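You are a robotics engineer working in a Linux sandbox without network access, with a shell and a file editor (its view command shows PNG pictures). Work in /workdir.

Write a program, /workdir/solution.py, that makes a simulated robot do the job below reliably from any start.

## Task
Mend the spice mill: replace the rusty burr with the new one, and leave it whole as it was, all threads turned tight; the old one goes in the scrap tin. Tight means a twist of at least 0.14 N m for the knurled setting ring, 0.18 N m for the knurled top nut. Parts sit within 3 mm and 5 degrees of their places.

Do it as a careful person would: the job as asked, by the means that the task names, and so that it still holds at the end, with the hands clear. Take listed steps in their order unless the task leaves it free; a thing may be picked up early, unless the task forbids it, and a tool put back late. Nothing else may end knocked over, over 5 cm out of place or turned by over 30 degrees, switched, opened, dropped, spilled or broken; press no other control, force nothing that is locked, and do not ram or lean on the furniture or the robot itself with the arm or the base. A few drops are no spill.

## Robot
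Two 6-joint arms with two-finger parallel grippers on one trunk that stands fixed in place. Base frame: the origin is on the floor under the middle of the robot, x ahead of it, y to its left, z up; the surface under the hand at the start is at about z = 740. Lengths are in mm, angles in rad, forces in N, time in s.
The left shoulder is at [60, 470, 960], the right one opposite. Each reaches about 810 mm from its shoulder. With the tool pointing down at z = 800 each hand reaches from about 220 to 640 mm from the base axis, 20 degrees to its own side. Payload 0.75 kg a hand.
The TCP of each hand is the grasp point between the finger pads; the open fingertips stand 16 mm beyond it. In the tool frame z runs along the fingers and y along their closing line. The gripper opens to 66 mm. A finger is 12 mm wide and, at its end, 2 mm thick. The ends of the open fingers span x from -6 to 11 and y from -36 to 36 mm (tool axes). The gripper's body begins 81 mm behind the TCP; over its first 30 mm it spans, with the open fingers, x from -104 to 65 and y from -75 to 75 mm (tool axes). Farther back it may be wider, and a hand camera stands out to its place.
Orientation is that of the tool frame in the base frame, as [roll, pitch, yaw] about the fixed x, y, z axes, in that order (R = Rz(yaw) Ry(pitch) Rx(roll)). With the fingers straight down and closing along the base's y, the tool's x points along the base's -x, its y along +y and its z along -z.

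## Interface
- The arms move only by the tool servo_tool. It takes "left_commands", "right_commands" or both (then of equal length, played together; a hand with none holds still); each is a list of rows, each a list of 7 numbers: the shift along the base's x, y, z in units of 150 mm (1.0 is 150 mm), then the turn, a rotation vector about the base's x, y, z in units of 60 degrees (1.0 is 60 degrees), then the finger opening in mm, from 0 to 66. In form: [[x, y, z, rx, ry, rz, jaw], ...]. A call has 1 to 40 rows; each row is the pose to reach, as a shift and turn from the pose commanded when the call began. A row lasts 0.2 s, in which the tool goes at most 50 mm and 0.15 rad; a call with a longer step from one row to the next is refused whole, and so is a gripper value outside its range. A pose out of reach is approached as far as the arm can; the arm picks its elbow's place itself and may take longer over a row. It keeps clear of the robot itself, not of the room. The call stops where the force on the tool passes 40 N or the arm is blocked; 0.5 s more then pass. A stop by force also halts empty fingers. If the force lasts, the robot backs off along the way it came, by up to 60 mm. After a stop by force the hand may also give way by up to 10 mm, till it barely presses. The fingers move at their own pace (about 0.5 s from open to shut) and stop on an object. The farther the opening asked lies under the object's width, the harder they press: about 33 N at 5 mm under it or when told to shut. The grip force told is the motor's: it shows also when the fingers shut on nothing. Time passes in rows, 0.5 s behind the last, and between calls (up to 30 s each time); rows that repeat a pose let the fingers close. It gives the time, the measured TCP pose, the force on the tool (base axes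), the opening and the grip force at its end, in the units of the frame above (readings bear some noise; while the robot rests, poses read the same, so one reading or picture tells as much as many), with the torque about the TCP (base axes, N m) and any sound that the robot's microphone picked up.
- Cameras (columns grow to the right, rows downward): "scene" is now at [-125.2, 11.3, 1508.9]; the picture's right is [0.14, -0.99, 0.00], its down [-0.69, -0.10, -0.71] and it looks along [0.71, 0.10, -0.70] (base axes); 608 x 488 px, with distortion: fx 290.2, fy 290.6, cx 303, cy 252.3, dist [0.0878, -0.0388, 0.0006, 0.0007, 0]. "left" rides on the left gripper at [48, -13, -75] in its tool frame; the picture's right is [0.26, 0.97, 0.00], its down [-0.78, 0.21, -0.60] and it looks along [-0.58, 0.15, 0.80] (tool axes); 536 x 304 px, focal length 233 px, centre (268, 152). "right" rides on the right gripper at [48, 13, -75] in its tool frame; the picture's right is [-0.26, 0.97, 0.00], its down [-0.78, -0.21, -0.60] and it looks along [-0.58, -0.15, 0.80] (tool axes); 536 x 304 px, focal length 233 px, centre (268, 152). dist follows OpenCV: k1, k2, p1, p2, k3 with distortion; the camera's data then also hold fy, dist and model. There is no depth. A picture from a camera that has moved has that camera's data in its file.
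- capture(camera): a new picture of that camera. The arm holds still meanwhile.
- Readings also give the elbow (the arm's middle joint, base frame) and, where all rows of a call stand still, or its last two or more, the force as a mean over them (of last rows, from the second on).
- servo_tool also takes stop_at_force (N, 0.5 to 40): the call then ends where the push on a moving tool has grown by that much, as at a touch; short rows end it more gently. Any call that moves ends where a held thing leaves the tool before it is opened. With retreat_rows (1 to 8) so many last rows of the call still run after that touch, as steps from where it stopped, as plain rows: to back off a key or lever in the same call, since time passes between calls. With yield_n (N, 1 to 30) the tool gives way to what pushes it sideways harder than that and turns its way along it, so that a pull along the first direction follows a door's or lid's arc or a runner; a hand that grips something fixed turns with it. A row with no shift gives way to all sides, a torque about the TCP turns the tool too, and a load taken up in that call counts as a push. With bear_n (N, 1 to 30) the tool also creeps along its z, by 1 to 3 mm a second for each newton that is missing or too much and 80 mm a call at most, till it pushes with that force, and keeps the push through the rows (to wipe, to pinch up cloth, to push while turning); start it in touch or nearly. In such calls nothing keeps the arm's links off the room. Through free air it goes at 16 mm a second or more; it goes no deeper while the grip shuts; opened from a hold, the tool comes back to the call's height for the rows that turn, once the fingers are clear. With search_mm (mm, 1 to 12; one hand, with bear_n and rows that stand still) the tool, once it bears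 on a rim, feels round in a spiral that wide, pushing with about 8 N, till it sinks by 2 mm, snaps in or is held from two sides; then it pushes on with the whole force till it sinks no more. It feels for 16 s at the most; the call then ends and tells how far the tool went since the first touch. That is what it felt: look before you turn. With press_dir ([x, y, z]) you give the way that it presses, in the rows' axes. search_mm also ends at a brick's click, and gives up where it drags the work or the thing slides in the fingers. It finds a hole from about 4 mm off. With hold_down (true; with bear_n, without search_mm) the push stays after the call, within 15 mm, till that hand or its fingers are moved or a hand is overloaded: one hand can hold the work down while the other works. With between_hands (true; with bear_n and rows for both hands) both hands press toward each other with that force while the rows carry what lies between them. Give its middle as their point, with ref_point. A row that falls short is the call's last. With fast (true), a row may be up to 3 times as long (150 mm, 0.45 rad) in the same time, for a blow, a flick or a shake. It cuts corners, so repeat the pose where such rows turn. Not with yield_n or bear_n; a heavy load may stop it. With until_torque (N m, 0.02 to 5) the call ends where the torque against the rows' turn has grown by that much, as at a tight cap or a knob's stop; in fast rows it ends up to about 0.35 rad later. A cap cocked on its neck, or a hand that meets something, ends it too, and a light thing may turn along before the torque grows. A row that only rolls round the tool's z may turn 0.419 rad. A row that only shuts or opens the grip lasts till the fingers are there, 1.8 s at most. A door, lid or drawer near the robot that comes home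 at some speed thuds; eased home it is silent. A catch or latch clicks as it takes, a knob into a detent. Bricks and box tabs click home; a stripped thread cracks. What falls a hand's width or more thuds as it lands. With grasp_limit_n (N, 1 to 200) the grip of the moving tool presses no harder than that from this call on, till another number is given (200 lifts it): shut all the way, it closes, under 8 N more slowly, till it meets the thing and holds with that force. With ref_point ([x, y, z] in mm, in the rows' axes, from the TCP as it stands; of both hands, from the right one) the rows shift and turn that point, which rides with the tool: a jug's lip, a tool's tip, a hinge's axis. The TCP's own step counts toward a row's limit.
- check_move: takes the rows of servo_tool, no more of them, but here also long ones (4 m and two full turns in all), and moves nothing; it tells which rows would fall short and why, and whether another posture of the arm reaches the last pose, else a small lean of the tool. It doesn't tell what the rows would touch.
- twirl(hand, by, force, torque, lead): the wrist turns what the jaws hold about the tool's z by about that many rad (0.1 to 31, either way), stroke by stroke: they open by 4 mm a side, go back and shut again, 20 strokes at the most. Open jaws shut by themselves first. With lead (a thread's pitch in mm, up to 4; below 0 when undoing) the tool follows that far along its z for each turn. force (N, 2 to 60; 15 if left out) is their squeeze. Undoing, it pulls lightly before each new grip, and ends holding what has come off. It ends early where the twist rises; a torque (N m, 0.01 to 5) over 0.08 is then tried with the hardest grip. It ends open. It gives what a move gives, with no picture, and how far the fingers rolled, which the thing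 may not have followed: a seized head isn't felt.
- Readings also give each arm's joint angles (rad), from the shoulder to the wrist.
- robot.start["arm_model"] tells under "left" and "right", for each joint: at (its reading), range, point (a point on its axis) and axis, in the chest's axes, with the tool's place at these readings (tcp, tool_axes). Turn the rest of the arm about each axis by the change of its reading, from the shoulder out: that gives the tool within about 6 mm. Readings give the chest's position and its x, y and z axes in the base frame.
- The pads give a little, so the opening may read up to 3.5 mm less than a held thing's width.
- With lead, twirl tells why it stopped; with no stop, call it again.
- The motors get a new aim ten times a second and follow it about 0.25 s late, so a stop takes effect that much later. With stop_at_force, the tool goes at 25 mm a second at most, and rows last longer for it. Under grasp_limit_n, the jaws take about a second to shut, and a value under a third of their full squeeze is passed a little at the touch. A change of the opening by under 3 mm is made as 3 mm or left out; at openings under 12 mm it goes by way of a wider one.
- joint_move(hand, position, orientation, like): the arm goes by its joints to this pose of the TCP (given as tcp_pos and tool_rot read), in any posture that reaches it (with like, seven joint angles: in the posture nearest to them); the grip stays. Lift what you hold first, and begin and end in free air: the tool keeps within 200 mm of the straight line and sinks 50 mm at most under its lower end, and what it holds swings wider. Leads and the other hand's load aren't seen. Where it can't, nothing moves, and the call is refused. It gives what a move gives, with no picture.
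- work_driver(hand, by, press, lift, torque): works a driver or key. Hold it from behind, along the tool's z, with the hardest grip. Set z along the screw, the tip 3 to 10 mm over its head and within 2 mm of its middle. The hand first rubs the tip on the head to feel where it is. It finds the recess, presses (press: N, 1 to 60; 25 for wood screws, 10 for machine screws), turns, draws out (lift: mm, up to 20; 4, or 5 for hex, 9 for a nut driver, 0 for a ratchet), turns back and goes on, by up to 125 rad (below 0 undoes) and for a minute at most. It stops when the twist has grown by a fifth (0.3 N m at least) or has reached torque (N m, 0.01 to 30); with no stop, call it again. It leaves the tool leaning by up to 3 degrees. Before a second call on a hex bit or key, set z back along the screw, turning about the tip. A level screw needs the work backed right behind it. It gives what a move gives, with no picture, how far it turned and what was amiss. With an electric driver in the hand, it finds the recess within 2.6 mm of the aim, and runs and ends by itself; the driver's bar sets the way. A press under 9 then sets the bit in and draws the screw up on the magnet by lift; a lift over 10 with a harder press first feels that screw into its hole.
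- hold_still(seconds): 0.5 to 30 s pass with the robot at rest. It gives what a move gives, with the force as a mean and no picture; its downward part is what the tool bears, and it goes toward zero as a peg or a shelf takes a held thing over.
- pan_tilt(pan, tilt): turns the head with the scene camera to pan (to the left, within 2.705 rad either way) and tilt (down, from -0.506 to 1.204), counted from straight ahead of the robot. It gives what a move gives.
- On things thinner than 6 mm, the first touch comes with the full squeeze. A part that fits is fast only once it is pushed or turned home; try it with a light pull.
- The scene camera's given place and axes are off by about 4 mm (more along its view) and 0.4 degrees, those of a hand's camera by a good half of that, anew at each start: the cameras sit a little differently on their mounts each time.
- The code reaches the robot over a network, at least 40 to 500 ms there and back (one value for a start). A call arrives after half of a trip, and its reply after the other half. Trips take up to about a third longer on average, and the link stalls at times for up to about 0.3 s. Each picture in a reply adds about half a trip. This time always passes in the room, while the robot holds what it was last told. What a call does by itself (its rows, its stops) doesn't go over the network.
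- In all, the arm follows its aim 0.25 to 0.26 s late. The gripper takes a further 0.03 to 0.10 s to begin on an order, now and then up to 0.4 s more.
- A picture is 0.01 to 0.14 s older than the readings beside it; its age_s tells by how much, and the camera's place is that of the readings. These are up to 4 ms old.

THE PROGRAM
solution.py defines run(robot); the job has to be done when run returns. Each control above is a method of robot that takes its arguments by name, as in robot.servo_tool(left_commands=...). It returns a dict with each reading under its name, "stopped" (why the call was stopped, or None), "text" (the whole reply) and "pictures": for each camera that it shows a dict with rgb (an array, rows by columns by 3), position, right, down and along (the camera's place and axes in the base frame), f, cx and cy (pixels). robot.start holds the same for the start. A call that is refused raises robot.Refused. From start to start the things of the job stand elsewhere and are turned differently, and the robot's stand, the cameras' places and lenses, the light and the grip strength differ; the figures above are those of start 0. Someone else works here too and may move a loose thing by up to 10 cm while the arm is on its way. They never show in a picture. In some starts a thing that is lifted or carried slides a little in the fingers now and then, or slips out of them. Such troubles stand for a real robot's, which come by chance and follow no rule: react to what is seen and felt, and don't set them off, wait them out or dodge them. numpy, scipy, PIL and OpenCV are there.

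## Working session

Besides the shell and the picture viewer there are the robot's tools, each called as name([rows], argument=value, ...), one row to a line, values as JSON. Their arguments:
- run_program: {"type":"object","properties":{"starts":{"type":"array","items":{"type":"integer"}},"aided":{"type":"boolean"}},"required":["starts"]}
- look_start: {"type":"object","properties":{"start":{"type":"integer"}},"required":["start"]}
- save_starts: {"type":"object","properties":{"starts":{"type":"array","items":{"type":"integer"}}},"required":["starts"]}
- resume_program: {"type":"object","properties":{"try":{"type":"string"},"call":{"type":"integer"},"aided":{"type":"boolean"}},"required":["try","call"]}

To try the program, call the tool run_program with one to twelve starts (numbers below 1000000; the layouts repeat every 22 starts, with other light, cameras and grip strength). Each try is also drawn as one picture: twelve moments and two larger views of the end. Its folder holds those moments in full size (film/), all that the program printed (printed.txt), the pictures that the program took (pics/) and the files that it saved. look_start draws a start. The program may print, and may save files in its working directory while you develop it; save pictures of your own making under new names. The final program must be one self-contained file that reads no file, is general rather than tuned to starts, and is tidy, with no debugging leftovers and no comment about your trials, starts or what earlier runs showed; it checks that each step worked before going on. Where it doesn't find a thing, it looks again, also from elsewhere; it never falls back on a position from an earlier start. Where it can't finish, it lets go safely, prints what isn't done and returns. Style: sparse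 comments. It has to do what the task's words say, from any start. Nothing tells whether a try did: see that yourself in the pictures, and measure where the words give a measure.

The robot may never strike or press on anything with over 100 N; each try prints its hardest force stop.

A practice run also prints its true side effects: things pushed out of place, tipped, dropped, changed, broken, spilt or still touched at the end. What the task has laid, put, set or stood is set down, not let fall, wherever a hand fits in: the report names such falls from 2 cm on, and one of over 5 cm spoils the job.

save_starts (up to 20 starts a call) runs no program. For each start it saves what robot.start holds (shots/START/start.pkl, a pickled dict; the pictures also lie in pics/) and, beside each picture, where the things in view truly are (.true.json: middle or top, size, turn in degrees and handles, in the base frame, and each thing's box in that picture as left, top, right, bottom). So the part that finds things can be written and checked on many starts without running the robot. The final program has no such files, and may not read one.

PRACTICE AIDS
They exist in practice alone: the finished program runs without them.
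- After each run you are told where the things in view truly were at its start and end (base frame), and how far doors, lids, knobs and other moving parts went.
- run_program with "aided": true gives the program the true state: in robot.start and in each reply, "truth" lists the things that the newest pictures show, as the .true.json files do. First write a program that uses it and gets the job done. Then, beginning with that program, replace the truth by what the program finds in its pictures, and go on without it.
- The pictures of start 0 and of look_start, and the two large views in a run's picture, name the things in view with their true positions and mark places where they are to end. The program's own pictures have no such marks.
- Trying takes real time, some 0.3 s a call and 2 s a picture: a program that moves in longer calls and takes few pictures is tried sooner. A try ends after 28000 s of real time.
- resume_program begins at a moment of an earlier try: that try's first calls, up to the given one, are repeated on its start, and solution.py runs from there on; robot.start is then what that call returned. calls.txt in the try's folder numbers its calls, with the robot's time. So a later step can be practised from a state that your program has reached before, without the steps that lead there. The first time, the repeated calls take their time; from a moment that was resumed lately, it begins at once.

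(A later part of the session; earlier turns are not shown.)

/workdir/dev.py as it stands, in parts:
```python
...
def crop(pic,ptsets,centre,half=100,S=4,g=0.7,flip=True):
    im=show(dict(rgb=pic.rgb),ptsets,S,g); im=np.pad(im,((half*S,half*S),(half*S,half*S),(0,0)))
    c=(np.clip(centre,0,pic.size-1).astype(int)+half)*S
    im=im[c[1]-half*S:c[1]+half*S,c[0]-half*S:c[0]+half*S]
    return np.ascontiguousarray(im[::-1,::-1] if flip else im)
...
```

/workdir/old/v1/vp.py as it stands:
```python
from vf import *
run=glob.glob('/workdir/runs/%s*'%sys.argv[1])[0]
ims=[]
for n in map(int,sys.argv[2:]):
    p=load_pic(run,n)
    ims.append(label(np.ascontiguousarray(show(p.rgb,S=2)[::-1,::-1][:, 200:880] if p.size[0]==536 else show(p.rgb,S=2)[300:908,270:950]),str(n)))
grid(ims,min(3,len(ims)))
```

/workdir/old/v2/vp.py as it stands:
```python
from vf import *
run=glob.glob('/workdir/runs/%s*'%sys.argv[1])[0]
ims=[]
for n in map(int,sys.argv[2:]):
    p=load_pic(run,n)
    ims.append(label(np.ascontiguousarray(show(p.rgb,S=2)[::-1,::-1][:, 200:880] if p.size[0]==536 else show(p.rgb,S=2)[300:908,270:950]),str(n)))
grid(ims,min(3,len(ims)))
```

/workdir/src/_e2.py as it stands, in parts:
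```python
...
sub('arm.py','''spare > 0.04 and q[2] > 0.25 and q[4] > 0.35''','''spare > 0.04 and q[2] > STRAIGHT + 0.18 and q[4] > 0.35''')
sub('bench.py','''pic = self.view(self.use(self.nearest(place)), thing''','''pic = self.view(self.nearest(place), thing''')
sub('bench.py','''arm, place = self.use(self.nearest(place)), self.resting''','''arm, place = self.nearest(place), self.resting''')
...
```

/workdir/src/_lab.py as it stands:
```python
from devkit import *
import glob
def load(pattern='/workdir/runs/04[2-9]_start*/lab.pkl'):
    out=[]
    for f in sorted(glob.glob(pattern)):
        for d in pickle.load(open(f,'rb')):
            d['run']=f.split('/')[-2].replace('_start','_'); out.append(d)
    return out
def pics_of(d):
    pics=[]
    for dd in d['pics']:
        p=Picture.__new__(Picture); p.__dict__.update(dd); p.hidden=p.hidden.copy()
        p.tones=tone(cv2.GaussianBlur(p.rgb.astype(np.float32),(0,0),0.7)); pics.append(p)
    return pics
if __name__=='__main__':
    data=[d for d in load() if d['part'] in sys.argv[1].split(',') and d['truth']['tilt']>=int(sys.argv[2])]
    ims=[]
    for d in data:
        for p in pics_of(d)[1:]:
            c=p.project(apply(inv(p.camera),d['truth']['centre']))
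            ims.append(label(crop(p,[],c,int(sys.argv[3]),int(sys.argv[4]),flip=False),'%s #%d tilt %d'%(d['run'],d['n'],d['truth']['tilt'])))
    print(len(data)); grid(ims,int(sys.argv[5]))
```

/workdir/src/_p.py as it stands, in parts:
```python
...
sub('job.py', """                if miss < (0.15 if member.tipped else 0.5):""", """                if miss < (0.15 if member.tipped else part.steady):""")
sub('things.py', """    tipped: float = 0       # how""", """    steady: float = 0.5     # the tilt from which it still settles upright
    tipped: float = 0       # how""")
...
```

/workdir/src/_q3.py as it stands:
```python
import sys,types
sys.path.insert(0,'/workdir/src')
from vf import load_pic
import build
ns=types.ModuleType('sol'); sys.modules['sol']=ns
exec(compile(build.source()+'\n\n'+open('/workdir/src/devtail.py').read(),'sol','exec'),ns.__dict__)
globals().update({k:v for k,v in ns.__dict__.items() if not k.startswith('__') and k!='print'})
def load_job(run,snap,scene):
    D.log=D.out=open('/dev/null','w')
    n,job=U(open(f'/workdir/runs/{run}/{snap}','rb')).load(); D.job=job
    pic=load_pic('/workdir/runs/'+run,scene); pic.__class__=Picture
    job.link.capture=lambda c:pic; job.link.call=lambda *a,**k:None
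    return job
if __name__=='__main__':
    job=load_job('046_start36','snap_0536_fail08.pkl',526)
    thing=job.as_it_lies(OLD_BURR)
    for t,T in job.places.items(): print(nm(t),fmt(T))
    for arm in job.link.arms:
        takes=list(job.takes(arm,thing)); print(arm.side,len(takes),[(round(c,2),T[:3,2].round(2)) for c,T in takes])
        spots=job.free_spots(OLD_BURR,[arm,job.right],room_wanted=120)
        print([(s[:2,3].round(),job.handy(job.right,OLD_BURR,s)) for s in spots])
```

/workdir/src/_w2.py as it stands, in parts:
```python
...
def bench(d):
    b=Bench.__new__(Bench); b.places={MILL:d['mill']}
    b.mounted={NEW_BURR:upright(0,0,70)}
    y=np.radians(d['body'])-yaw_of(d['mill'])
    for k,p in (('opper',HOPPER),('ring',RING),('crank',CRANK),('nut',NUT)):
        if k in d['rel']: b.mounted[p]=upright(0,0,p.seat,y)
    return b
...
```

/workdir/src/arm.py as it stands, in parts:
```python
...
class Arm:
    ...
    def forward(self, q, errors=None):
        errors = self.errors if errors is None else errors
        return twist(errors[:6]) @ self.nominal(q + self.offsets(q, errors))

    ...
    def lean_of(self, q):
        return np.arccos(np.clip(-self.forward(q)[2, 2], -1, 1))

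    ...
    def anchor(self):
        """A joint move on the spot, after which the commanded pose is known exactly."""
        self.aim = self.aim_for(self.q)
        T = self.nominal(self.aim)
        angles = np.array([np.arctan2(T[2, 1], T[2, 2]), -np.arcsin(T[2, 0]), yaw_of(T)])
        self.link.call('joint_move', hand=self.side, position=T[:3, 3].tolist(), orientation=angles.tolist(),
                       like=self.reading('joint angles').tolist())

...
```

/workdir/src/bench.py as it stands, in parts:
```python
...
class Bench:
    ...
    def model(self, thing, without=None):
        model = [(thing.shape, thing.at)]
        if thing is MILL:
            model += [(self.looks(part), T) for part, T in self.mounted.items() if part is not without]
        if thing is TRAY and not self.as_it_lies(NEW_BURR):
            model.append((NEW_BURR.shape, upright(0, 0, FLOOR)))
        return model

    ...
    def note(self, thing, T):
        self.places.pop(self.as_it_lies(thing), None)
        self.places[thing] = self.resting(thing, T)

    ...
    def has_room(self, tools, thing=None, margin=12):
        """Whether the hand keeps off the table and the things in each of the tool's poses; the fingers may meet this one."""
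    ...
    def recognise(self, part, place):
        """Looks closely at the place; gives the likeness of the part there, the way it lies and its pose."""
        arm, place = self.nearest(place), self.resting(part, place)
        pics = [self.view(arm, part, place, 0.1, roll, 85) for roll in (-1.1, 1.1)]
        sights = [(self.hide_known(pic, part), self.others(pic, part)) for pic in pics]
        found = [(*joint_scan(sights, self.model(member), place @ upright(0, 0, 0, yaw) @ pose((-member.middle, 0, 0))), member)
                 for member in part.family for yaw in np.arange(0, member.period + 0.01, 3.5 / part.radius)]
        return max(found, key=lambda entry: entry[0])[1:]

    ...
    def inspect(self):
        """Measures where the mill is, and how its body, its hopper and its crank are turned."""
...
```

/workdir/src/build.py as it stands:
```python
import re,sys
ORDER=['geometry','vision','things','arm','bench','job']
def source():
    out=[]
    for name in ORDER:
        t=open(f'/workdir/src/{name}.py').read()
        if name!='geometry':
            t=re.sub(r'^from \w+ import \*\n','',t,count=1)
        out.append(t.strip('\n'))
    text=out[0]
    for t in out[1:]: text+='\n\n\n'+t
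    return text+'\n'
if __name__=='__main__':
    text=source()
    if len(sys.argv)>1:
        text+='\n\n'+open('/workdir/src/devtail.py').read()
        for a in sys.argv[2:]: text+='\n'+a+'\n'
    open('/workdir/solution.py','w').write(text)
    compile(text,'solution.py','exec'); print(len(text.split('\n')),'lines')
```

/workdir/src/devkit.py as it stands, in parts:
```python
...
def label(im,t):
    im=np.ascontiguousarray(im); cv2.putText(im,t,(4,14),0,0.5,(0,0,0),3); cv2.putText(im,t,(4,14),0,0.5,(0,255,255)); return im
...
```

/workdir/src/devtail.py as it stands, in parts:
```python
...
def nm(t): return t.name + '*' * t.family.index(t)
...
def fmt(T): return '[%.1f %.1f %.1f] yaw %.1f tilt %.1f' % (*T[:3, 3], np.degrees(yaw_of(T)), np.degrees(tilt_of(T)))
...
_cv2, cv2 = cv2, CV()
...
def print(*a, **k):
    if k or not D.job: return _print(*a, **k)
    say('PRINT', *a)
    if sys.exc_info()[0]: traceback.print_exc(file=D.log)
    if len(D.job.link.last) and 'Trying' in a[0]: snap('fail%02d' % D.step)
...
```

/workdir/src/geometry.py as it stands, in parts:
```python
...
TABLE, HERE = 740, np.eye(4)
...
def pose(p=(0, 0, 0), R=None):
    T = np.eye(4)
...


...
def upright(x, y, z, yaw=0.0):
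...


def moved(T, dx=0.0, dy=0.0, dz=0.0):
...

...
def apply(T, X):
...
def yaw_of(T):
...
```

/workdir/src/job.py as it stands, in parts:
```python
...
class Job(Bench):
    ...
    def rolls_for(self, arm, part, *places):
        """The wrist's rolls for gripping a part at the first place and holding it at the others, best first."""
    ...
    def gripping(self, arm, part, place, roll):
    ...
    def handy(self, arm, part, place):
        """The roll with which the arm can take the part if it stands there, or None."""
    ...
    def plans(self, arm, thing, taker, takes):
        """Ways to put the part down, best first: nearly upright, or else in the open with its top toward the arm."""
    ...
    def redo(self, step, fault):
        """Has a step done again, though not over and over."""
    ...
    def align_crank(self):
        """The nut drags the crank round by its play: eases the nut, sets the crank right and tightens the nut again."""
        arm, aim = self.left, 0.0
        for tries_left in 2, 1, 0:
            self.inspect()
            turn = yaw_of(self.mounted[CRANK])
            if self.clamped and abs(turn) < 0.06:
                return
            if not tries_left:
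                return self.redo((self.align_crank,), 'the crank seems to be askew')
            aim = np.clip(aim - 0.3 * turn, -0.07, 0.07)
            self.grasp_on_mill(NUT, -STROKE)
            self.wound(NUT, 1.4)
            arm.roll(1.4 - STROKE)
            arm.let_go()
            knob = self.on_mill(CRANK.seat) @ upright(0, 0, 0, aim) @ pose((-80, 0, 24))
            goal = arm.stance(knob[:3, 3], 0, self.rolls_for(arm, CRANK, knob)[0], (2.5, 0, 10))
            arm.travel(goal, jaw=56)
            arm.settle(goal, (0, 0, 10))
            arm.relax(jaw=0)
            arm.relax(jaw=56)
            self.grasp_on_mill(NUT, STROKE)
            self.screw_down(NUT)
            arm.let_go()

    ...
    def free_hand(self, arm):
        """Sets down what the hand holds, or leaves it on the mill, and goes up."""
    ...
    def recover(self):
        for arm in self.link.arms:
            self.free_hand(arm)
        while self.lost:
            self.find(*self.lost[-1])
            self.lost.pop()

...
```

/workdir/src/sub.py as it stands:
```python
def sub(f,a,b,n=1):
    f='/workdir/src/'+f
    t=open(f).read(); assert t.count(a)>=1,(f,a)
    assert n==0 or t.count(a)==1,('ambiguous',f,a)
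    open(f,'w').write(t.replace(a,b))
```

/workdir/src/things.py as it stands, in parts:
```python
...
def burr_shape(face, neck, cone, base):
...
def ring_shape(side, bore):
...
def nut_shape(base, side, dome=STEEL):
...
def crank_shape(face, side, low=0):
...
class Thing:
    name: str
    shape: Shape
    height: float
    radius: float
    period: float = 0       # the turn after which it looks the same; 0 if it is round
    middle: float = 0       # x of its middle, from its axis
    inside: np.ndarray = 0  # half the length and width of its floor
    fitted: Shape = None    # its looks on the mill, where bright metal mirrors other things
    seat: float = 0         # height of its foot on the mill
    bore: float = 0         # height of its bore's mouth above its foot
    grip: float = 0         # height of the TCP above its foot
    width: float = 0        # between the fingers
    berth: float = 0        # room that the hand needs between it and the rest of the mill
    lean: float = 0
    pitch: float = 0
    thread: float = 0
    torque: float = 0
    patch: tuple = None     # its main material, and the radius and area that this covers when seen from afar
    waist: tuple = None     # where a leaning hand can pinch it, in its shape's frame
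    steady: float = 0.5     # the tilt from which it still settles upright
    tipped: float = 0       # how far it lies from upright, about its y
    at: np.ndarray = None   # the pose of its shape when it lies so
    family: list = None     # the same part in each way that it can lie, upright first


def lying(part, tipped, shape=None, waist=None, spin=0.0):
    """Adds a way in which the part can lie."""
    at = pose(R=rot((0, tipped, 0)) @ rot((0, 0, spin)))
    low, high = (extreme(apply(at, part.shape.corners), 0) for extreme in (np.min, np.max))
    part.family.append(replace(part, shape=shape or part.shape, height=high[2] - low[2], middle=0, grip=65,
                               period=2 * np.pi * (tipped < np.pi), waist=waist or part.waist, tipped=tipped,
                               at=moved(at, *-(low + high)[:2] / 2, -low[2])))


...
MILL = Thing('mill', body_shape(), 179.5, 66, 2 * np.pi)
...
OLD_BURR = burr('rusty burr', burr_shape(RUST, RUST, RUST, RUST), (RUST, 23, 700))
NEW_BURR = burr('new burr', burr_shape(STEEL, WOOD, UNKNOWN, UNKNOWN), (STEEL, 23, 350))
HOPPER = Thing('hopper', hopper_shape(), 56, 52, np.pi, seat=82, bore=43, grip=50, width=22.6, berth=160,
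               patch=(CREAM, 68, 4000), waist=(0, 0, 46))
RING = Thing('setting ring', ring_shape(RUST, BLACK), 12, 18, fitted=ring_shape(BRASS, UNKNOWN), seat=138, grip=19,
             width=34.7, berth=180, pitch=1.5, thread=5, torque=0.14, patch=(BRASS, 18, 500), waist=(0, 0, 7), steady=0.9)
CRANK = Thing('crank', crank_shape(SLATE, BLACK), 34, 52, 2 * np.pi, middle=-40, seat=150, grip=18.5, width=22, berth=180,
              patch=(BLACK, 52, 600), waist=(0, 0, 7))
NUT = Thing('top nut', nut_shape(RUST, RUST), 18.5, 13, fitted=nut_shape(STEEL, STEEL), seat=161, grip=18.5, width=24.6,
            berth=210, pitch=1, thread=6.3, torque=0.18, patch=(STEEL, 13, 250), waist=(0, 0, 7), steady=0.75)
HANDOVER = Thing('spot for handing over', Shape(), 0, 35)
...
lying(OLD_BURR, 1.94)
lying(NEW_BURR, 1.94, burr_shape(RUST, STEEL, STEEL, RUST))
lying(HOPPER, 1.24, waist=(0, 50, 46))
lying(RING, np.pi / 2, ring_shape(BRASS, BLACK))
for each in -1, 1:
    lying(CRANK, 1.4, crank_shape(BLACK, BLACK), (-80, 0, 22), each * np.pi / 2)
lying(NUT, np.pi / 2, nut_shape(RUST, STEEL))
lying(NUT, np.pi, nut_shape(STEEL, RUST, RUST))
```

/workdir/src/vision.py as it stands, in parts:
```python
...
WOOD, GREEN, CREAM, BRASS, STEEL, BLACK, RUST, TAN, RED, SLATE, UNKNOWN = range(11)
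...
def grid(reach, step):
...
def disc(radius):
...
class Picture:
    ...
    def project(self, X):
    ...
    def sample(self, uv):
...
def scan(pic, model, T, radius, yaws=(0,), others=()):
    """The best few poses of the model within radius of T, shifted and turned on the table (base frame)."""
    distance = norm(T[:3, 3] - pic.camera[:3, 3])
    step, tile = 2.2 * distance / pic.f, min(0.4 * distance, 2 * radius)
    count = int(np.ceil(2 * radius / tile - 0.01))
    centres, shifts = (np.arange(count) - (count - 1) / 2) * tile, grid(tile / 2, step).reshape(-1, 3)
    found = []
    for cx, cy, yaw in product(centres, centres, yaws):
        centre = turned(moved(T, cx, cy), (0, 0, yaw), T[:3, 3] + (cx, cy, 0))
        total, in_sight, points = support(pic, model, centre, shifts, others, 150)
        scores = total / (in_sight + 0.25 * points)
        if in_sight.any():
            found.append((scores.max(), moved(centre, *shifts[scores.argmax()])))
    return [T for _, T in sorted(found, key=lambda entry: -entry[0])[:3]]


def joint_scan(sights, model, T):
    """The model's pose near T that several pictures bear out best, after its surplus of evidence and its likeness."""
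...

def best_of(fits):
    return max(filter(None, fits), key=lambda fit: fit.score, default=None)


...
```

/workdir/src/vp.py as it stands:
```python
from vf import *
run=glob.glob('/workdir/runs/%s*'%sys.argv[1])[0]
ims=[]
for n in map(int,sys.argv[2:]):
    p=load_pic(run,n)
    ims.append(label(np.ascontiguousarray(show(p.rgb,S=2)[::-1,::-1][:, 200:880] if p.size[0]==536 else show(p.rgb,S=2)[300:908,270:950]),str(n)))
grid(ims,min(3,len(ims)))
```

```bash
cd /workdir/src; cat > _e3.py <<'E'
from sub import sub
sub('vision.py','''def best_of(fits):''','''def grain(pic, point):
    """How dark the darkest spot is within 8 mm of the point, and how striped the surface."""
    points = grid(9, 0.5)
    light, within = pic.sample(pic.project(apply(inv(pic.camera), points + point)))[..., 0], norm(points, axis=-1) < 8
    spots, stripes = cv2.morphologyEx(light, cv2.MORPH_BLACKHAT, disc(9)), abs(light - cv2.GaussianBlur(light, (0, 0), 2))
    return spots[within].max() + 0.01, np.median(stripes[within]) + 0.001


def best_of(fits):''')
sub('things.py','''    steady: float = 0.5 ''','''    grain: tuple = None     # the spots and stripes on top, where its outline does not tell how it lies
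    steady: float = 0.5 ''')
sub('things.py','''def lying(part, tipped, shape=None, waist=None, spin=0.0):''','''def lying(part, tipped, spin=0.0, **changes):''')
sub('things.py','''    part.family.append(replace(part, shape=shape or part.shape, height=high[2] - low[2], middle=0, grip=65,
                               period=2 * np.pi * (tipped < np.pi), waist=waist or part.waist, tipped=tipped,
                               at=moved(at, *-(low + high)[:2] / 2, -low[2])))''','''    part.family.append(replace(part, height=high[2] - low[2], middle=0, grip=65, period=2 * np.pi * (tipped < np.pi),
                               tipped=tipped, at=moved(at, *-(low + high)[:2] / 2, -low[2]), **changes))''')
sub('things.py','''waist=(0, 0, 7), steady=0.75)''','''waist=(0, 0, 7), steady=0.75,
            grain=(0.45, 0.02))''')
sub('things.py','''lying(NEW_BURR, 1.94, burr_shape(RUST, STEEL, STEEL, RUST))''','''lying(NEW_BURR, 1.94, shape=burr_shape(RUST, STEEL, STEEL, RUST))''')
sub('things.py','''lying(RING, np.pi / 2, ring_shape(BRASS, BLACK))''','''lying(RING, np.pi / 2, shape=ring_shape(BRASS, BLACK))''')
sub('things.py','''    lying(CRANK, 1.4, crank_shape(BLACK, BLACK), (-80, 0, 22), each * np.pi / 2)
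lying(NUT, np.pi / 2, nut_shape(RUST, STEEL))
lying(NUT, np.pi, nut_shape(STEEL, RUST, RUST))''','''    lying(CRANK, 1.4, each * np.pi / 2, shape=crank_shape(BLACK, BLACK), waist=(-80, 0, 22))
lying(NUT, np.pi / 2, shape=nut_shape(RUST, STEEL), grain=(0.7, 0.045))
lying(NUT, np.pi, shape=nut_shape(STEEL, RUST, RUST), grain=(1.6, 0.011))''')
sub('bench.py','''        found = [(*joint_scan(sights, self.model(member), place @ upright(0, 0, 0, yaw) @ pose((-member.middle, 0, 0))), member)
                 for member in part.family for yaw in np.arange(0, member.period + 0.01, 3.5 / part.radius)]
        return max(found''','''        found = []
        for member in part.family:
            for yaw in np.arange(0, member.period + 0.01, 3.5 / part.radius):
                start = place @ upright(0, 0, 0, yaw) @ pose((-member.middle, 0, 0))
                surplus, alike, T = joint_scan(sights, self.model(member), start)
                if member.grain:
                    top = np.mean([grain(pic, apply(T, (0, 0, part.height))) for pic in pics], 0)
                    surplus -= 20 * norm(np.log(top / member.grain))
                found.append((surplus, alike, T, member))
        return max(found''')
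E
python _e3.py; cat > _n2.py <<'E'
from _lab import *
import bench
rec=pickle.load(open('/workdir/tmp/rec.pkl','rb'))
class B(bench.Bench):
    def __init__(s,pics): s.pics=list(pics); s.places={}; s.mounted={}
    def view(s,*a): return s.pics.pop(0)
    def nearest(s,p): return None
    def hide_known(s,p,t): return p
    def others(s,*a): return []
P={p.name:p for p in (NUT,CRANK,RING,HOPPER,OLD_BURR,NEW_BURR)}
for d in rec:
    if d['part'].strip('*')!=sys.argv[1] or np.hypot(*(np.array(d['true'][:2])-d['hint'][:2]))>45: continue
    part=P[sys.argv[1]]
    res=[]
    for off in ((0,0),(7.3,-4.1))[:int(sys.argv[2])]:
        l,T,m=B(pics_of(d)).recognise(part,upright(*(d['hint'][:2]+np.array(off)),TABLE))
        res.append('%d %.2f err %.0f'%(np.degrees(m.tipped),l,np.hypot(*(apply(T,(m.middle,0,0))[:2]-d['true'][:2]))))
    print(d['tilt'],res,'' if all(abs(int(r.split()[0])-d['tilt'])<20 for r in res) else 'WRONG %s %s'%(d['run'],d['n']),end=' | ')
E
time python _n2.py "top nut" 2
```

```text
0 ['0 0.68 err 3', '0 0.68 err 4']  | 0 ['0 0.70 err 7', '0 0.69 err 7']  | 180 ['180 0.53 err 9', '180 0.53 err 9']  | 90 ['90 0.59 err 6', '90 0.57 err 6']  | 0 ['0 0.62 err 11', '0 0.63 err 11']  | 180 ['180 0.64 err 9', '180 0.62 err 9']  | 90 ['90 0.48 err 8', '90 0.47 err 8']  | 0 ['0 0.73 err 8', '0 0.72 err 8']  | 0 ['0 0.72 err 7', '0 0.71 err 8']  | 0 ['0 0.72 err 8', '0 0.71 err 8']  | 90 ['90 0.55 err 8', '90 0.52 err 12']  | 180 ['180 0.68 err 8', '180 0.68 err 8']  | 180 ['180 0.68 err 8', '180 0.67 err 8']  | 180 ['180 0.67 err 9', '180 0.66 err 9']  | 180 ['180 0.65 err 9', '180 0.66 err 9']  | 180 ['180 0.69 err 11', '180 0.66 err 11']  | 90 ['90 0.58 err 6', '90 0.59 err 6']  | 0 ['0 0.65 err 11', '0 0.62 err 11']  | 180 ['180 0.66 err 5', '180 0.65 err 5']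  | 180 ['180 0.68 err 5', '180 0.69 err 5']  | 90 ['90 0.58 err 8', '90 0.58 err 8']  | 0 ['0 0.62 err 5', '0 0.63 err 5']  | 180 ['180 0.67 err 5', '180 0.68 err 6']  | 90 ['90 0.48 err 6', '90 0.50 err 4']  | 180 ['180 0.66 err 4', '180 0.65 err 5']  | 90 ['90 0.54 err 5', '90 0.54 err 5']  | 0 ['0 0.64 err 4', '0 0.65 err 5']  | 0 ['0 0.62 err 3', '0 0.64 err 3']  | 90 ['90 0.51 err 6', '90 0.51 err 8']  | 0 ['0 0.58 err 2', '0 0.59 err 2']  | 0 ['0 0.66 err 4', '0 0.63 err 5']  | 0 ['0 0.55 err 3', '0 0.56 err 5']  | 0 ['0 0.56 err 5', '0 0.56 err 5']  | 90 ['90 0.54 err 4', '90 0.57 err 5']  | 0 ['0 0.65 err 10', '0 0.68 err 10']  | 
real	1m9.692s
user	1m1.445s
sys	0m10.898s
```

```bash
cd /workdir/src; cat > _n3.py <<'E'
from _lab import *
rec=pickle.load(open('/workdir/tmp/rec.pkl','rb'))
import things
things.lying(CRANK,2.88,waist=(-80,0,22),shape=things.crank_shape(BLACK,BLACK))
ims=[]
for d in rec:
    if d['part'].strip('*')!='crank' or np.hypot(*(np.array(d['true'][:2])-d['hint'][:2]))>60: continue
    pics=pics_of(d); sights=[(p,[]) for p in pics]
    place=upright(*d['hint'][:2],TABLE); row=[]
    for member in CRANK.family:
        model=[(member.shape,member.at)]
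        s,l,T=max((joint_scan(sights,model,place@upright(0,0,0,yaw)@pose((-member.middle,0,0))) for yaw in np.arange(0,member.period+0.01,3.5/52)),key=lambda e:e[0])
        row.append((s,l))
    print(d['tilt'],d['run'],d['n'],' | '.join('%3.0f %.2f'%x for x in row))
    for p in pics[:1]:
        c=p.project(apply(inv(p.camera),np.r_[d['true'][:2],750]))
        ims.append(label(crop(p,[],c,90,2,flip=False),'#%d tilt %d'%(d['n'],d['tilt'])))
grid(ims[-12:],4)
E
time python _n3.py
```

```text
90 044_49 568  43 0.56 |  95 0.78 |  71 0.66 |  23 0.45
0 044_49 600  89 0.80 |  14 0.40 |  43 0.54 |  72 0.69
69 046_51 542  59 0.63 |  48 0.56 |  87 0.76 |  58 0.62
0 046_51 577 100 0.85 |  18 0.41 |  25 0.45 |  42 0.55
0 046_51 919  93 0.82 |  13 0.39 |  17 0.41 |  42 0.55
90 047_36 564  49 0.57 |  87 0.71 |  61 0.62 |  27 0.45
90 047_36 603  36 0.51 | 100 0.79 |  50 0.57 |  36 0.51
90 047_36 638  49 0.59 |  86 0.73 |  50 0.57 |  20 0.44
90 047_36 657  43 0.56 |  83 0.71 |  52 0.58 |  23 0.45
0 047_36 705  98 0.82 |  18 0.41 |  10 0.37 |  36 0.51
90 047_36 800  42 0.51 |  80 0.71 |  43 0.52 |  30 0.48
90 047_36 833  38 0.53 |  95 0.78 |  63 0.62 |  33 0.49
0 047_36 870 101 0.83 |  25 0.45 |  11 0.38 |  41 0.52
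90 047_44 1120  49 0.54 |  65 0.63 |  90 0.72 |  31 0.47
0 047_44 1161  93 0.82 |  16 0.41 |  27 0.46 |  45 0.57
165 047_44 1269  44 0.56 |  30 0.48 |  14 0.40 |  99 0.83
165 047_44 1305  40 0.52 |   6 0.36 |  10 0.37 |  76 0.69
90 047_47 637  35 0.51 |  60 0.59 |  75 0.68 |  23 0.45
0 047_47 672  96 0.82 |  18 0.41 |  34 0.49 |  83 0.76
0 047_47 1063  98 0.82 |  27 0.46 |  14 0.39 |  78 0.73
0 047_50 610  99 0.83 |  22 0.43 |  39 0.51 |  85 0.76
0 047_50 907  98 0.82 |  18 0.45 |  24 0.44 |  75 0.71
0 047_50 940  96 0.82 |  17 0.41 |  22 0.43 |  43 0.54
90 047_50 968  28 0.46 |  56 0.57 | 103 0.80 |  34 0.50
164 047_50 1014  31 0.48 |  10 0.37 |   1 0.33 |  50 0.57
real	6m45.483s
user	6m7.671s
sys	0m59.440s
```

```bash
cd /workdir/src; python - <<'E'
from sub import sub
sub('things.py','''lying(NUT, np.pi / 2,''','''lying(CRANK, 2.88, shape=crank_shape(BLACK, BLACK), waist=(-80, 0, 22))
lying(NUT, np.pi / 2,''')
E
grep -E "^#(7[2-6][0-9]) " ../runs/047_start36/out.txt | cut -c1-200; grep -n "capture" ../runs/047_start36/calls.txt | awk '$1 ~ /:7[2-4][0-9]$/' | head; ls ../runs/047_start36/*.pkl | tr '\n' ' ' | sed 's#../runs/047_start36/##g'; grep -E "cannot get|hopper\*" ../runs/047_start36/out.txt ../runs/047_start50/out.txt | cut -c1-200 | head -20
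```

```text
#720 1311s spot crank [368.6 355.0 740.0] yaw 131.3 tilt 0.0
#723 1316s grip crank shift [-0.9   0.63 -0.68] turn [0.21 3.75 0.18] now [370.8 354.9 764.2] yaw 131.3 tilt 3.9 TRUE#723 [387.0, 323.0] foot 763.0 yaw 129.0 tilt 1
#728 1322s located crank [370.4 355.9 740.0] yaw 130.9 tilt 0.0 TRUE#728 [386.0, 324.0] foot 740.0 yaw 130.0 tilt 0 
#740 1342s recognise 0.59 new burr hint [315.  30.] [318.4 21.1 740.0] yaw 0.0 tilt 0.0 TRUE#740 [304.0, 21.0] foot 740.0 yaw 17.0 tilt 0
#740 1342s FOUND search new burr [318.4 21.1 740.0] yaw 0.0 tilt 0.0 TRUE#740 [304.0, 21.0] foot 740.0 yaw 17.0 tilt 0
#740 1342s PRINT lab new burr Trouble('the hand cannot get at the new burr')
#752 1367s recognise 0.60 new burr hint [315.  30.] [319.0 21.1 740.0] yaw 0.0 tilt 0.0 TRUE#752 [304.0, 21.0] foot 740.0 yaw 17.0 tilt 0
#752 1367s FOUND search new burr [319.0 21.1 740.0] yaw 0.0 tilt 0.0 TRUE#752 [304.0, 21.0] foot 740.0 yaw 17.0 tilt 0
#752 1367s PRINT lab new burr Trouble('the hand cannot get at the new burr')
#764 1391s recognise 0.58 new burr hint [316.  30.] [319.6 21.1 740.0] yaw 0.0 tilt 0.0 TRUE#764 [304.0, 21.0] foot 740.0 yaw 17.0 tilt 0
#764 1391s FOUND search new burr [319.6 21.1 740.0] yaw 0.0 tilt 0.0 TRUE#764 [304.0, 21.0] foot 740.0 yaw 17.0 tilt 0
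#764 1391s PRINT lab new burr Trouble('the hand cannot get at the new burr')
#764 1391s LAB FAILED new burr TRUE#764 [304.0, 21.0] foot 740.0 yaw 17.0 tilt 0
720:720 1311.7 s capture
723:723 1315.7 s capture
728:728 1322.2 s capture
734:734 1332.0 s capture
737:737 1339.0 s capture
740:740 1342.5 s capture
746:746 1356.4 s capture
749:749 1363.2 s capture
fits.pkl moves.pkl snap_0000_step00.pkl snap_0008_step01.pkl snap_0041_step02.pkl snap_0079_step03.pkl snap_0163_grip.pkl snap_0169_step04.pkl snap_0194_grip.pkl snap_0200_step05.pkl snap_0250_grip.pkl snap_0256_step06.pkl snap_0281_grip.pkl snap_0286_step07.pkl snap_0310_grip.pkl snap_0361_grip.pkl snap_0367_step08.pkl snap_0389_grip.pkl snap_0396_step09.pkl snap_0413_grip.pkl snap_0723_grip.pkl snap_0888_grip.pkl ../runs/047_start36/out.txt:#489 829s PRINT lab top nut Trouble('the hand cannot get at the top nut')
../runs/047_start36/out.txt:#501 851s PRINT lab top nut Trouble('the hand cannot get at the top nut')
../runs/047_start36/out.txt:#513 873s PRINT lab top nut Trouble('the hand cannot get at the top nut')
../runs/047_start36/out.txt:#740 1342s PRINT lab new burr Trouble('the hand cannot get at the new burr')
../runs/047_start36/out.txt:#752 1367s PRINT lab new burr Trouble('the hand cannot get at the new burr')
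../runs/047_start36/out.txt:#764 1391s PRINT lab new burr Trouble('the hand cannot get at the new burr')
../runs/047_start36/out.txt:#927 1692s recognise 0.45 hopper* hint [352.  73.] [339.3 69.7 740.0] yaw -9.1 tilt 0.0 TRUE#927 [321.0, 69.0] foot 707.0 yaw -113.0 tilt 71
../runs/047_start36/out.txt:#927 1692s FOUND search hopper* [339.3 69.7 740.0] yaw -9.1 tilt 0.0 TRUE#927 [321.0, 69.0] foot 707.0 yaw -113.0 tilt 71
../runs/047_start36/out.txt:#937 1737s recognise 0.43 hopper* hint [348.  73.] [339.3 69.1 740.0] yaw -9.1 tilt 0.0 TRUE#937 [321.0, 69.0] foot 707.0 yaw -113.0 tilt 71
../runs/047_start36/out.txt:#937 1737s FOUND search hopper* [339.3 69.1 740.0] yaw -9.1 tilt 0.0 TRUE#937 [321.0, 69.0] foot 707.0 yaw -113.0 tilt 71
../runs/047_start36/out.txt:#937 1737s PRINT lab hopper Trouble('the hand cannot get at the hopper')
../runs/047_start36/out.txt:#950 1779s recognise 0.45 hopper* hint [348.  72.] [339.3 70.3 740.0] yaw -9.1 tilt 0.0 TRUE#950 [321.0, 69.0] foot 707.0 yaw -113.0 tilt 71
../runs/047_start36/out.txt:#950 1779s FOUND search hopper* [339.3 70.3 740.0] yaw -9.1 tilt 0.0 TRUE#950 [321.0, 69.0] foot 707.0 yaw -113.0 tilt 71
../runs/047_start36/out.txt:#950 1779s PRINT lab hopper Trouble('the hand cannot get at the hopper')
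../runs/047_start36/out.txt:#962 1820s recognise 0.45 hopper* hint [348.  73.] [339.3 67.9 740.0] yaw -5.2 tilt 0.0 TRUE#962 [321.0, 69.0] foot 707.0 yaw -113.0 tilt 71
../runs/047_start36/out.txt:#962 1820s FOUND search hopper* [339.3 67.9 740.0] yaw -5.2 tilt 0.0 TRUE#962 [321.0, 69.0] foot 707.0 yaw -113.0 tilt 71
../runs/047_start36/out.txt:#962 1820s PRINT lab hopper Trouble('the hand cannot get at the hopper')
../runs/047_start50/out.txt:#1231 2290s recognise -0.02 hopper* hint [458. -85.] [422.2 -120.7 744.0] yaw 23.1 tilt 0.0 TRUE#1231 [634.0, 307.0] foot 725.0 yaw 156.0 tilt 71
../runs/047_start50/out.txt:#1239 2324s recognise 0.61 hopper* hint [623. 311.] [635.8 307.7 740.0] yaw -16.8 tilt 0.0 TRUE#1239 [634.0, 307.0] foot 725.0 yaw 156.0 tilt 71
../runs/047_start50/out.txt:#1239 2324s FOUND search hopper* [635.8 307.7 740.0] yaw -16.8 tilt 0.0 TRUE#1239 [634.0, 307.0] foot 725.0 yaw 156.0 tilt 71
```

```bash
cd /workdir/src; cat > _q9.py <<'E'
from _q3 import *
job=load_job('047_start36','snap_0723_grip.pkl',734)
for a in job.link.arms: a.held=None
job.note(CRANK,upright(370.4,355.9,740,np.radians(130.9)))
job.note(NEW_BURR,upright(318,21,740))
for t,T in job.places.items(): print(nm(t),fmt(T))
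print([p.name for p in job.mounted])
thing=NEW_BURR
for arm in job.link.arms:
    print(arm.side,'handy',job.handy(arm,thing,job.places[thing]))
    for roll in job.rolls_for(arm,thing,job.places[thing],job.places[MILL]):
        try:
            g=job.gripping(arm,thing,job.places[thing],roll); print('  ',roll,round(arm.lean_of(g),2),job.has_room([arm.forward(g)],thing),end='')
        except Trouble as e: print('  ',roll,'x',end='')
    for rough in 0,1:
        takes=list(job.takes(arm,thing,rough)); print('\n',arm.side,len(takes),[(round(c,2),T[:3,2].round(2)) for c,T in takes][:4])
        print(next(job.plans(arm,thing,job.left,takes),None) is not None)
E
time python _q9.py; python vp.py 047_start36 734
```

```text
setting ring [526.4 241.2 740.0] yaw -179.2 tilt 0.0
hopper [337.1 169.5 740.0] yaw -149.2 tilt 0.0
rusty burr [634.0 -226.7 744.0] yaw -61.4 tilt 0.0
scrap tin [629.8 -227.3 740.0] yaw -90.1 tilt 0.0
tray [408.0 -142.5 740.0] yaw -58.4 tilt 0.0
mill [466.3 69.7 740.0] yaw -147.1 tilt 0.0
top nut* [312.4 9.3 740.0] yaw -154.5 tilt 0.0
crank [370.4 355.9 740.0] yaw 130.9 tilt 0.0
new burr [318.0 21.0 740.0] yaw 0.0 tilt 0.0
[]
left handy None
   0 0.2 False   0.5 0.2 False   -0.5 0.2 False   1 0.2 False   -1 0.2 False   1.4 0.2 False   -1.4 0.2 False
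 left 0 []
False

 left 0 []
False
right handy None
   0 0.4 False   0.5 0.4 False   -0.5 0.4 False   1 0.4 False   -1 0.4 False   1.4 0.4 False   -1.4 0.4 False
 right 0 []
False

 right 0 []
False
real	0m2.919s
user	0m3.011s
sys	0m0.060s
```

```bash
cd /workdir/src; grep -E "^#(4[6-9][0-9]) " ../runs/047_start36/out.txt | cut -c1-200 | head -8; cat > _q9.py <<'E'
from _q3 import *
job=load_job('047_start36','snap_0723_grip.pkl',734)
for a in job.link.arms: a.held=None
job.note(CRANK,upright(370.4,355.9,740,np.radians(130.9)))
job.note(NEW_BURR,upright(518,421,740))
def test(thing):
  for arm in job.link.arms:
    for rough in 0,1:
        takes=list(job.takes(arm,thing,rough)); print(nm(thing),arm.side,rough,len(takes),[(round(c,2),T[:3,2].round(2)) for c,T in takes][:3], next(job.plans(arm,thing,job.left,takes),None) is not None)
test(NUT.family[1])
job.note(NUT,upright(518,321,740))
job.note(NEW_BURR,upright(318,21,740)); print([job.handy(a,NEW_BURR,job.places[NEW_BURR]) for a in job.link.arms])
test(NEW_BURR)
E
time python _q9.py
```

```text
#462 778s recognise 0.39 top nut* hint [ 579. -234.] [578.8 -205.5 744.0] yaw -174.9 tilt 0.0 TRUE#462 [658.0, 157.0] foot 738.0 yaw 95.0 tilt 36
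#470 793s recognise 0.12 top nut* hint [459. 276.] [494.8 241.5 740.0] yaw 8.7 tilt 0.0 TRUE#470 [658.0, 157.0] foot 738.0 yaw 95.0 tilt 36
#479 808s recognise 0.55 top nut* hint [291.  15.] [314.2 7.5 740.0] yaw -159.5 tilt 0.0 TRUE#479 [658.0, 157.0] foot 738.0 yaw 95.0 tilt 36
#479 808s FOUND search top nut* [314.2 7.5 740.0] yaw -159.5 tilt 0.0 TRUE#479 [658.0, 157.0] foot 738.0 yaw 95.0 tilt 36
#489 829s recognise 0.52 top nut* hint [314.   8.] [312.4 9.3 740.0] yaw -164.7 tilt 0.0 TRUE#489 [658.0, 157.0] foot 738.0 yaw 95.0 tilt 36
#489 829s FOUND search top nut* [312.4 9.3 740.0] yaw -164.7 tilt 0.0 TRUE#489 [658.0, 157.0] foot 738.0 yaw 95.0 tilt 36
#489 829s PRINT lab top nut Trouble('the hand cannot get at the top nut')
top nut* left 0 9 [(np.float64(0.38), array([-0.33, -0.16, -0.93])), (np.float64(0.23), array([-0.2 , -0.1 , -0.97])), (np.float64(0.08), array([-0.07, -0.03, -1.  ]))] True
top nut* left 1 6 [(np.float64(0.45), array([-0.39, -0.19, -0.9 ])), (np.float64(0.3), array([-0.27, -0.13, -0.96])), (np.float64(0.15), array([-0.13, -0.06, -0.99]))] True
top nut* right 0 8 [(np.float64(0.79), array([-0.39, -0.05, -0.92])), (np.float64(0.23), array([-0.2 , -0.1 , -0.97])), (np.float64(0.08), array([-0.07, -0.03, -1.  ]))] True
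top nut* right 1 11 [(np.float64(0.9), array([-0.43,  0.66, -0.62])), (np.float64(0.75), array([-0.44,  0.52, -0.73])), (np.float64(0.6), array([-0.37,  0.43, -0.83]))] True
[0.5, 1]
new burr left 0 7 [(np.float64(0.6), array([-0.15, -0.55, -0.83])), (np.float64(0.45), array([ 0.43,  0.  , -0.9 ])), (np.float64(0.3), array([ 0.3 ,  0.  , -0.96]))] True
new burr left 1 6 [(np.float64(0.45), array([ 0.43,  0.  , -0.9 ])), (np.float64(0.3), array([ 0.3 ,  0.  , -0.96])), (np.float64(0.15), array([ 0.15,  0.  , -0.99]))] True
new burr right 0 11 [(np.float64(0.9), array([-0.2 ,  0.76, -0.62])), (np.float64(0.75), array([-0.18,  0.66, -0.73])), (np.float64(0.6), array([-0.15,  0.55, -0.83]))] True
new burr right 1 11 [(np.float64(0.9), array([-0.2 ,  0.76, -0.62])), (np.float64(0.75), array([-0.18,  0.66, -0.73])), (np.float64(0.6), array([-0.15,  0.55, -0.83]))] True
real	0m6.502s
user	0m6.551s
sys	0m0.100s
```

```bash
cd /workdir/src; python - <<'E'
from sub import sub
sub('job.py','''            self.free_hand(arm)
        while self.lost:''','''            self.free_hand(arm)
            arm.anchor()
        while self.lost:''')
E
cd ..; python src/build.py dev
```

```text
1932 lines
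```

run_program(starts=[36,44], aided=true)

```text
start 36: the program ran to its end; ended at 1327 s after 781 calls; force stops 0; side effects: none; picture: runs/048_start36/film.png
truly, at the start (base frame, mm): spice mill body middle [455.0, 67.0, 826.0], turned -147.0 degrees; new burr middle [397.0, -139.0, 761.0], turned -56.0 degrees; mill hopper middle [455.0, 67.0, 850.0], turned -147.0 degrees; mill crank middle [489.0, 88.0, 907.0], turned -147.0 degrees; knurled setting ring middle [455.0, 67.0, 884.0], turned -147.0 degrees; knurled top nut middle [455.0, 67.0, 910.0], turned -147.0 degrees; rusty burr middle [455.0, 67.0, 827.0], turned -147.0 degrees; scrap tin top [617.0, -221.0, 744.0], turned -89.0 degrees; spare part tray middle [397.0, -139.0, 746.0], turned -56.0 degrees
truly, at the end (base frame, mm): spice mill body middle [454.0, 69.0, 826.0], turned -146.0 degrees; new burr middle [454.0, 68.0, 827.0], turned 6.0 degrees; mill hopper middle [454.0, 68.0, 850.0], turned -145.0 degrees; mill crank middle [487.0, 91.0, 907.0], turned -144.0 degrees; knurled setting ring middle [455.0, 68.0, 884.0], turned 10.0 degrees; knurled top nut middle [455.0, 68.0, 910.0], turned 149.0 degrees; rusty burr middle [624.0, -218.0, 761.0], turned 122.0 degrees; scrap tin top [617.0, -221.0, 744.0], turned -89.0 degrees; small yellow t-shirt middle [562.0, 441.0, 774.0], its own corners (two of the hem, then the upper outer ends) [[562.0, 372.0, 742.0], [562.0, 429.0, 741.0], [656.0, 470.0, 741.0], [480.0, 382.0, 745.0]], the middle of its top edge [567.0, 532.0, 741.0], 21% lying open; spare part tray middle [399.0, -139.0, 746.0], turned -56.0 degrees
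#781 1327s PRINT The mill is mended.

start 44: the program ran to its end; ended at 1272 s after 687 calls; force stops 0; side effects: none; picture: runs/048_start44/film.png
truly, at the start (base frame, mm): spice mill body middle [511.0, 243.0, 826.0], turned -152.0 degrees; new burr middle [437.0, -10.0, 761.0], turned -116.0 degrees; mill hopper middle [512.0, 243.0, 850.0], turned -152.0 degrees; mill crank middle [547.0, 261.0, 907.0], turned -152.0 degrees; knurled setting ring middle [512.0, 243.0, 884.0], turned -152.0 degrees; knurled top nut middle [512.0, 243.0, 910.0], turned -152.0 degrees; rusty burr middle [512.0, 243.0, 827.0], turned -152.0 degrees; scrap tin top [614.0, -81.0, 744.0], turned -111.0 degrees; spare part tray middle [437.0, -10.0, 746.0], turned -116.0 degrees
truly, at the end (base frame, mm): spice mill body middle [510.0, 243.0, 826.0], turned -153.0 degrees; mill hopper middle [510.0, 242.0, 850.0], turned -154.0 degrees; mill crank middle [547.0, 259.0, 907.0], turned -157.0 degrees; knurled setting ring middle [511.0, 243.0, 884.0], turned -9.0 degrees; knurled top nut middle [511.0, 243.0, 910.0], turned 112.0 degrees; rusty burr middle [617.0, -78.0, 761.0], turned 148.0 degrees; scrap tin top [614.0, -81.0, 744.0], turned -111.0 degrees; small yellow t-shirt middle [562.0, 591.0, 774.0], its own corners (two of the hem, then the upper outer ends) [[562.0, 522.0, 742.0], [562.0, 579.0, 741.0], [656.0, 620.0, 741.0], [480.0, 532.0, 745.0]], the middle of its top edge [567.0, 682.0, 741.0], 21% lying open
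#687 1271s PRINT The mill is mended.
```

```bash
cd /workdir/runs; for r in 041_* 048_*; do echo "$r $(grep -c 'Trying' $r/out.txt) $(awk '/== step 16/{f=1} f' $r/out.txt | grep inspected | sed -E 's/.*hopper ([-0-9.]+) crank ([-0-9.]+) match ([0-9.]+).*rel opper ([-0-9]+) .*crank ([-0-9]+).*/[h \1(\4) c \2(\5) m\3]/' | tr '\n' ' ')"; done; grep -E "Trying|NOT|blocked|feel|FOUND" 048_*/out.txt | cut -c1-160; cat 048_start44/printed.txt | tail -5; ls 048_start44 | head -30 | tr '\n' ' '
```

```text
041_start30 0 [h -0.9(-1) c -6.6(-7) m0.89] [h 0.0(-1) c 5.7(5) m0.82] [h -2.0(-1) c 1.4(1) m0.89] 
041_start36 0 [h 0.3(0) c -4.3(-5) m0.81] [h 0.6(0) c 0.6(1) m0.82] 
041_start44 1 [h -0.9(0) c -6.6(-6) m0.90] [h 0.9(0) c 4.3(3) m0.75] [h -1.4(0) c -1.4(-1) m0.88] 
041_start45 0 [h -0.6(-1) c -5.2(-6) m0.86] [h 0.3(0) c 2.6(3) m0.82] 
041_start46 0 [h -0.6(-1) c -1.7(-2) m0.80] 
041_start47 0 [h -3.7(-1) c -6.0(-8) m0.85] [h 0.0(0) c 4.6(4) m0.85] [h -2.3(0) c 2.3(2) m0.83] 
041_start48 1 [h -0.3(0) c -4.9(-4) m0.85] [h 2.0(0) c 2.0(2) m0.88] 
041_start49 8 
041_start50 0 [h -0.6(-1) c -4.0(-4) m0.89] [h 1.4(-1) c 6.0(4) m0.86] [h -0.9(-1) c -2.0(-2) m0.88] 
041_start51 6 [h -0.6(0) c -2.9(-2) m0.87] 
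041_start52 9 
041_start53 2 [h -1.1(0) c -2.3(-3) m0.86] 
048_start36 0 [h -0.6(0) c -6.3(-7) m0.96] [h 2.0(0) c 4.3(3) m0.80] [h 1.4(1) c 1.4(2) m0.85] 
048_start44 0 [h -6.0(-1) c -2.6(-4) m0.94] 
048_start44/out.txt:#408 747s blocked at 159.3
048_start44/out.txt:#410 760s feel True height 74.2
048_start44/out.txt:#443 810s blocked at 106.8
048_start44/out.txt:#445 818s feel True height 81.9
048_start44/out.txt:#588 1067s blocked at 170.7
048_start44/out.txt:#590 1078s feel True height 166.2
#687 1271s PRINT The mill is mended.
calls.txt film film.png fits.pkl log.txt moves.pkl out.txt pics printed.txt snap_0000_step00.pkl snap_0008_step01.pkl snap_0044_step02.pkl snap_0081_step03.pkl snap_0165_grip.pkl snap_0171_step04.pkl snap_0196_grip.pkl snap_0203_step05.pkl snap_0253_grip.pkl snap_0259_step06.pkl snap_0286_grip.pkl snap_0292_step07.pkl snap_0315_grip.pkl snap_0321_step08.pkl snap_0344_grip.pkl snap_0352_step09.pkl snap_0369_grip.pkl snap_0387_step10.pkl snap_0401_grip.pkl snap_0424_step11.pkl snap_0437_grip.pkl 
```

```bash
cd /workdir/src; python - <<'E'
from sub import sub
sub('job.py','''        for tries_left in 2, 1, 0:
            self.inspect()
            turn = yaw_of(self.mounted[CRANK])
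            if self.clamped and abs(turn) < 0.06:
                return
            if not tries_left:
                return self.redo((self.align_crank,), 'the crank seems to be askew')
            aim = np.clip(aim - 0.3 * turn, -0.07, 0.07)
''','''        for tolerance, gain in (0.04, 0), (0.045, 0.4), (0.055, 0.4), (0.06, None):
            self.inspect()
            turn = yaw_of(self.mounted[CRANK])
            if self.clamped and abs(turn) < tolerance:
                return
            if gain is None:
                return self.redo((self.align_crank,), 'the crank seems to be askew')
            aim = np.clip(aim - gain * turn, -0.07, 0.07)
''')
E
cd ..; python src/build.py dev
```

```text
1932 lines
```

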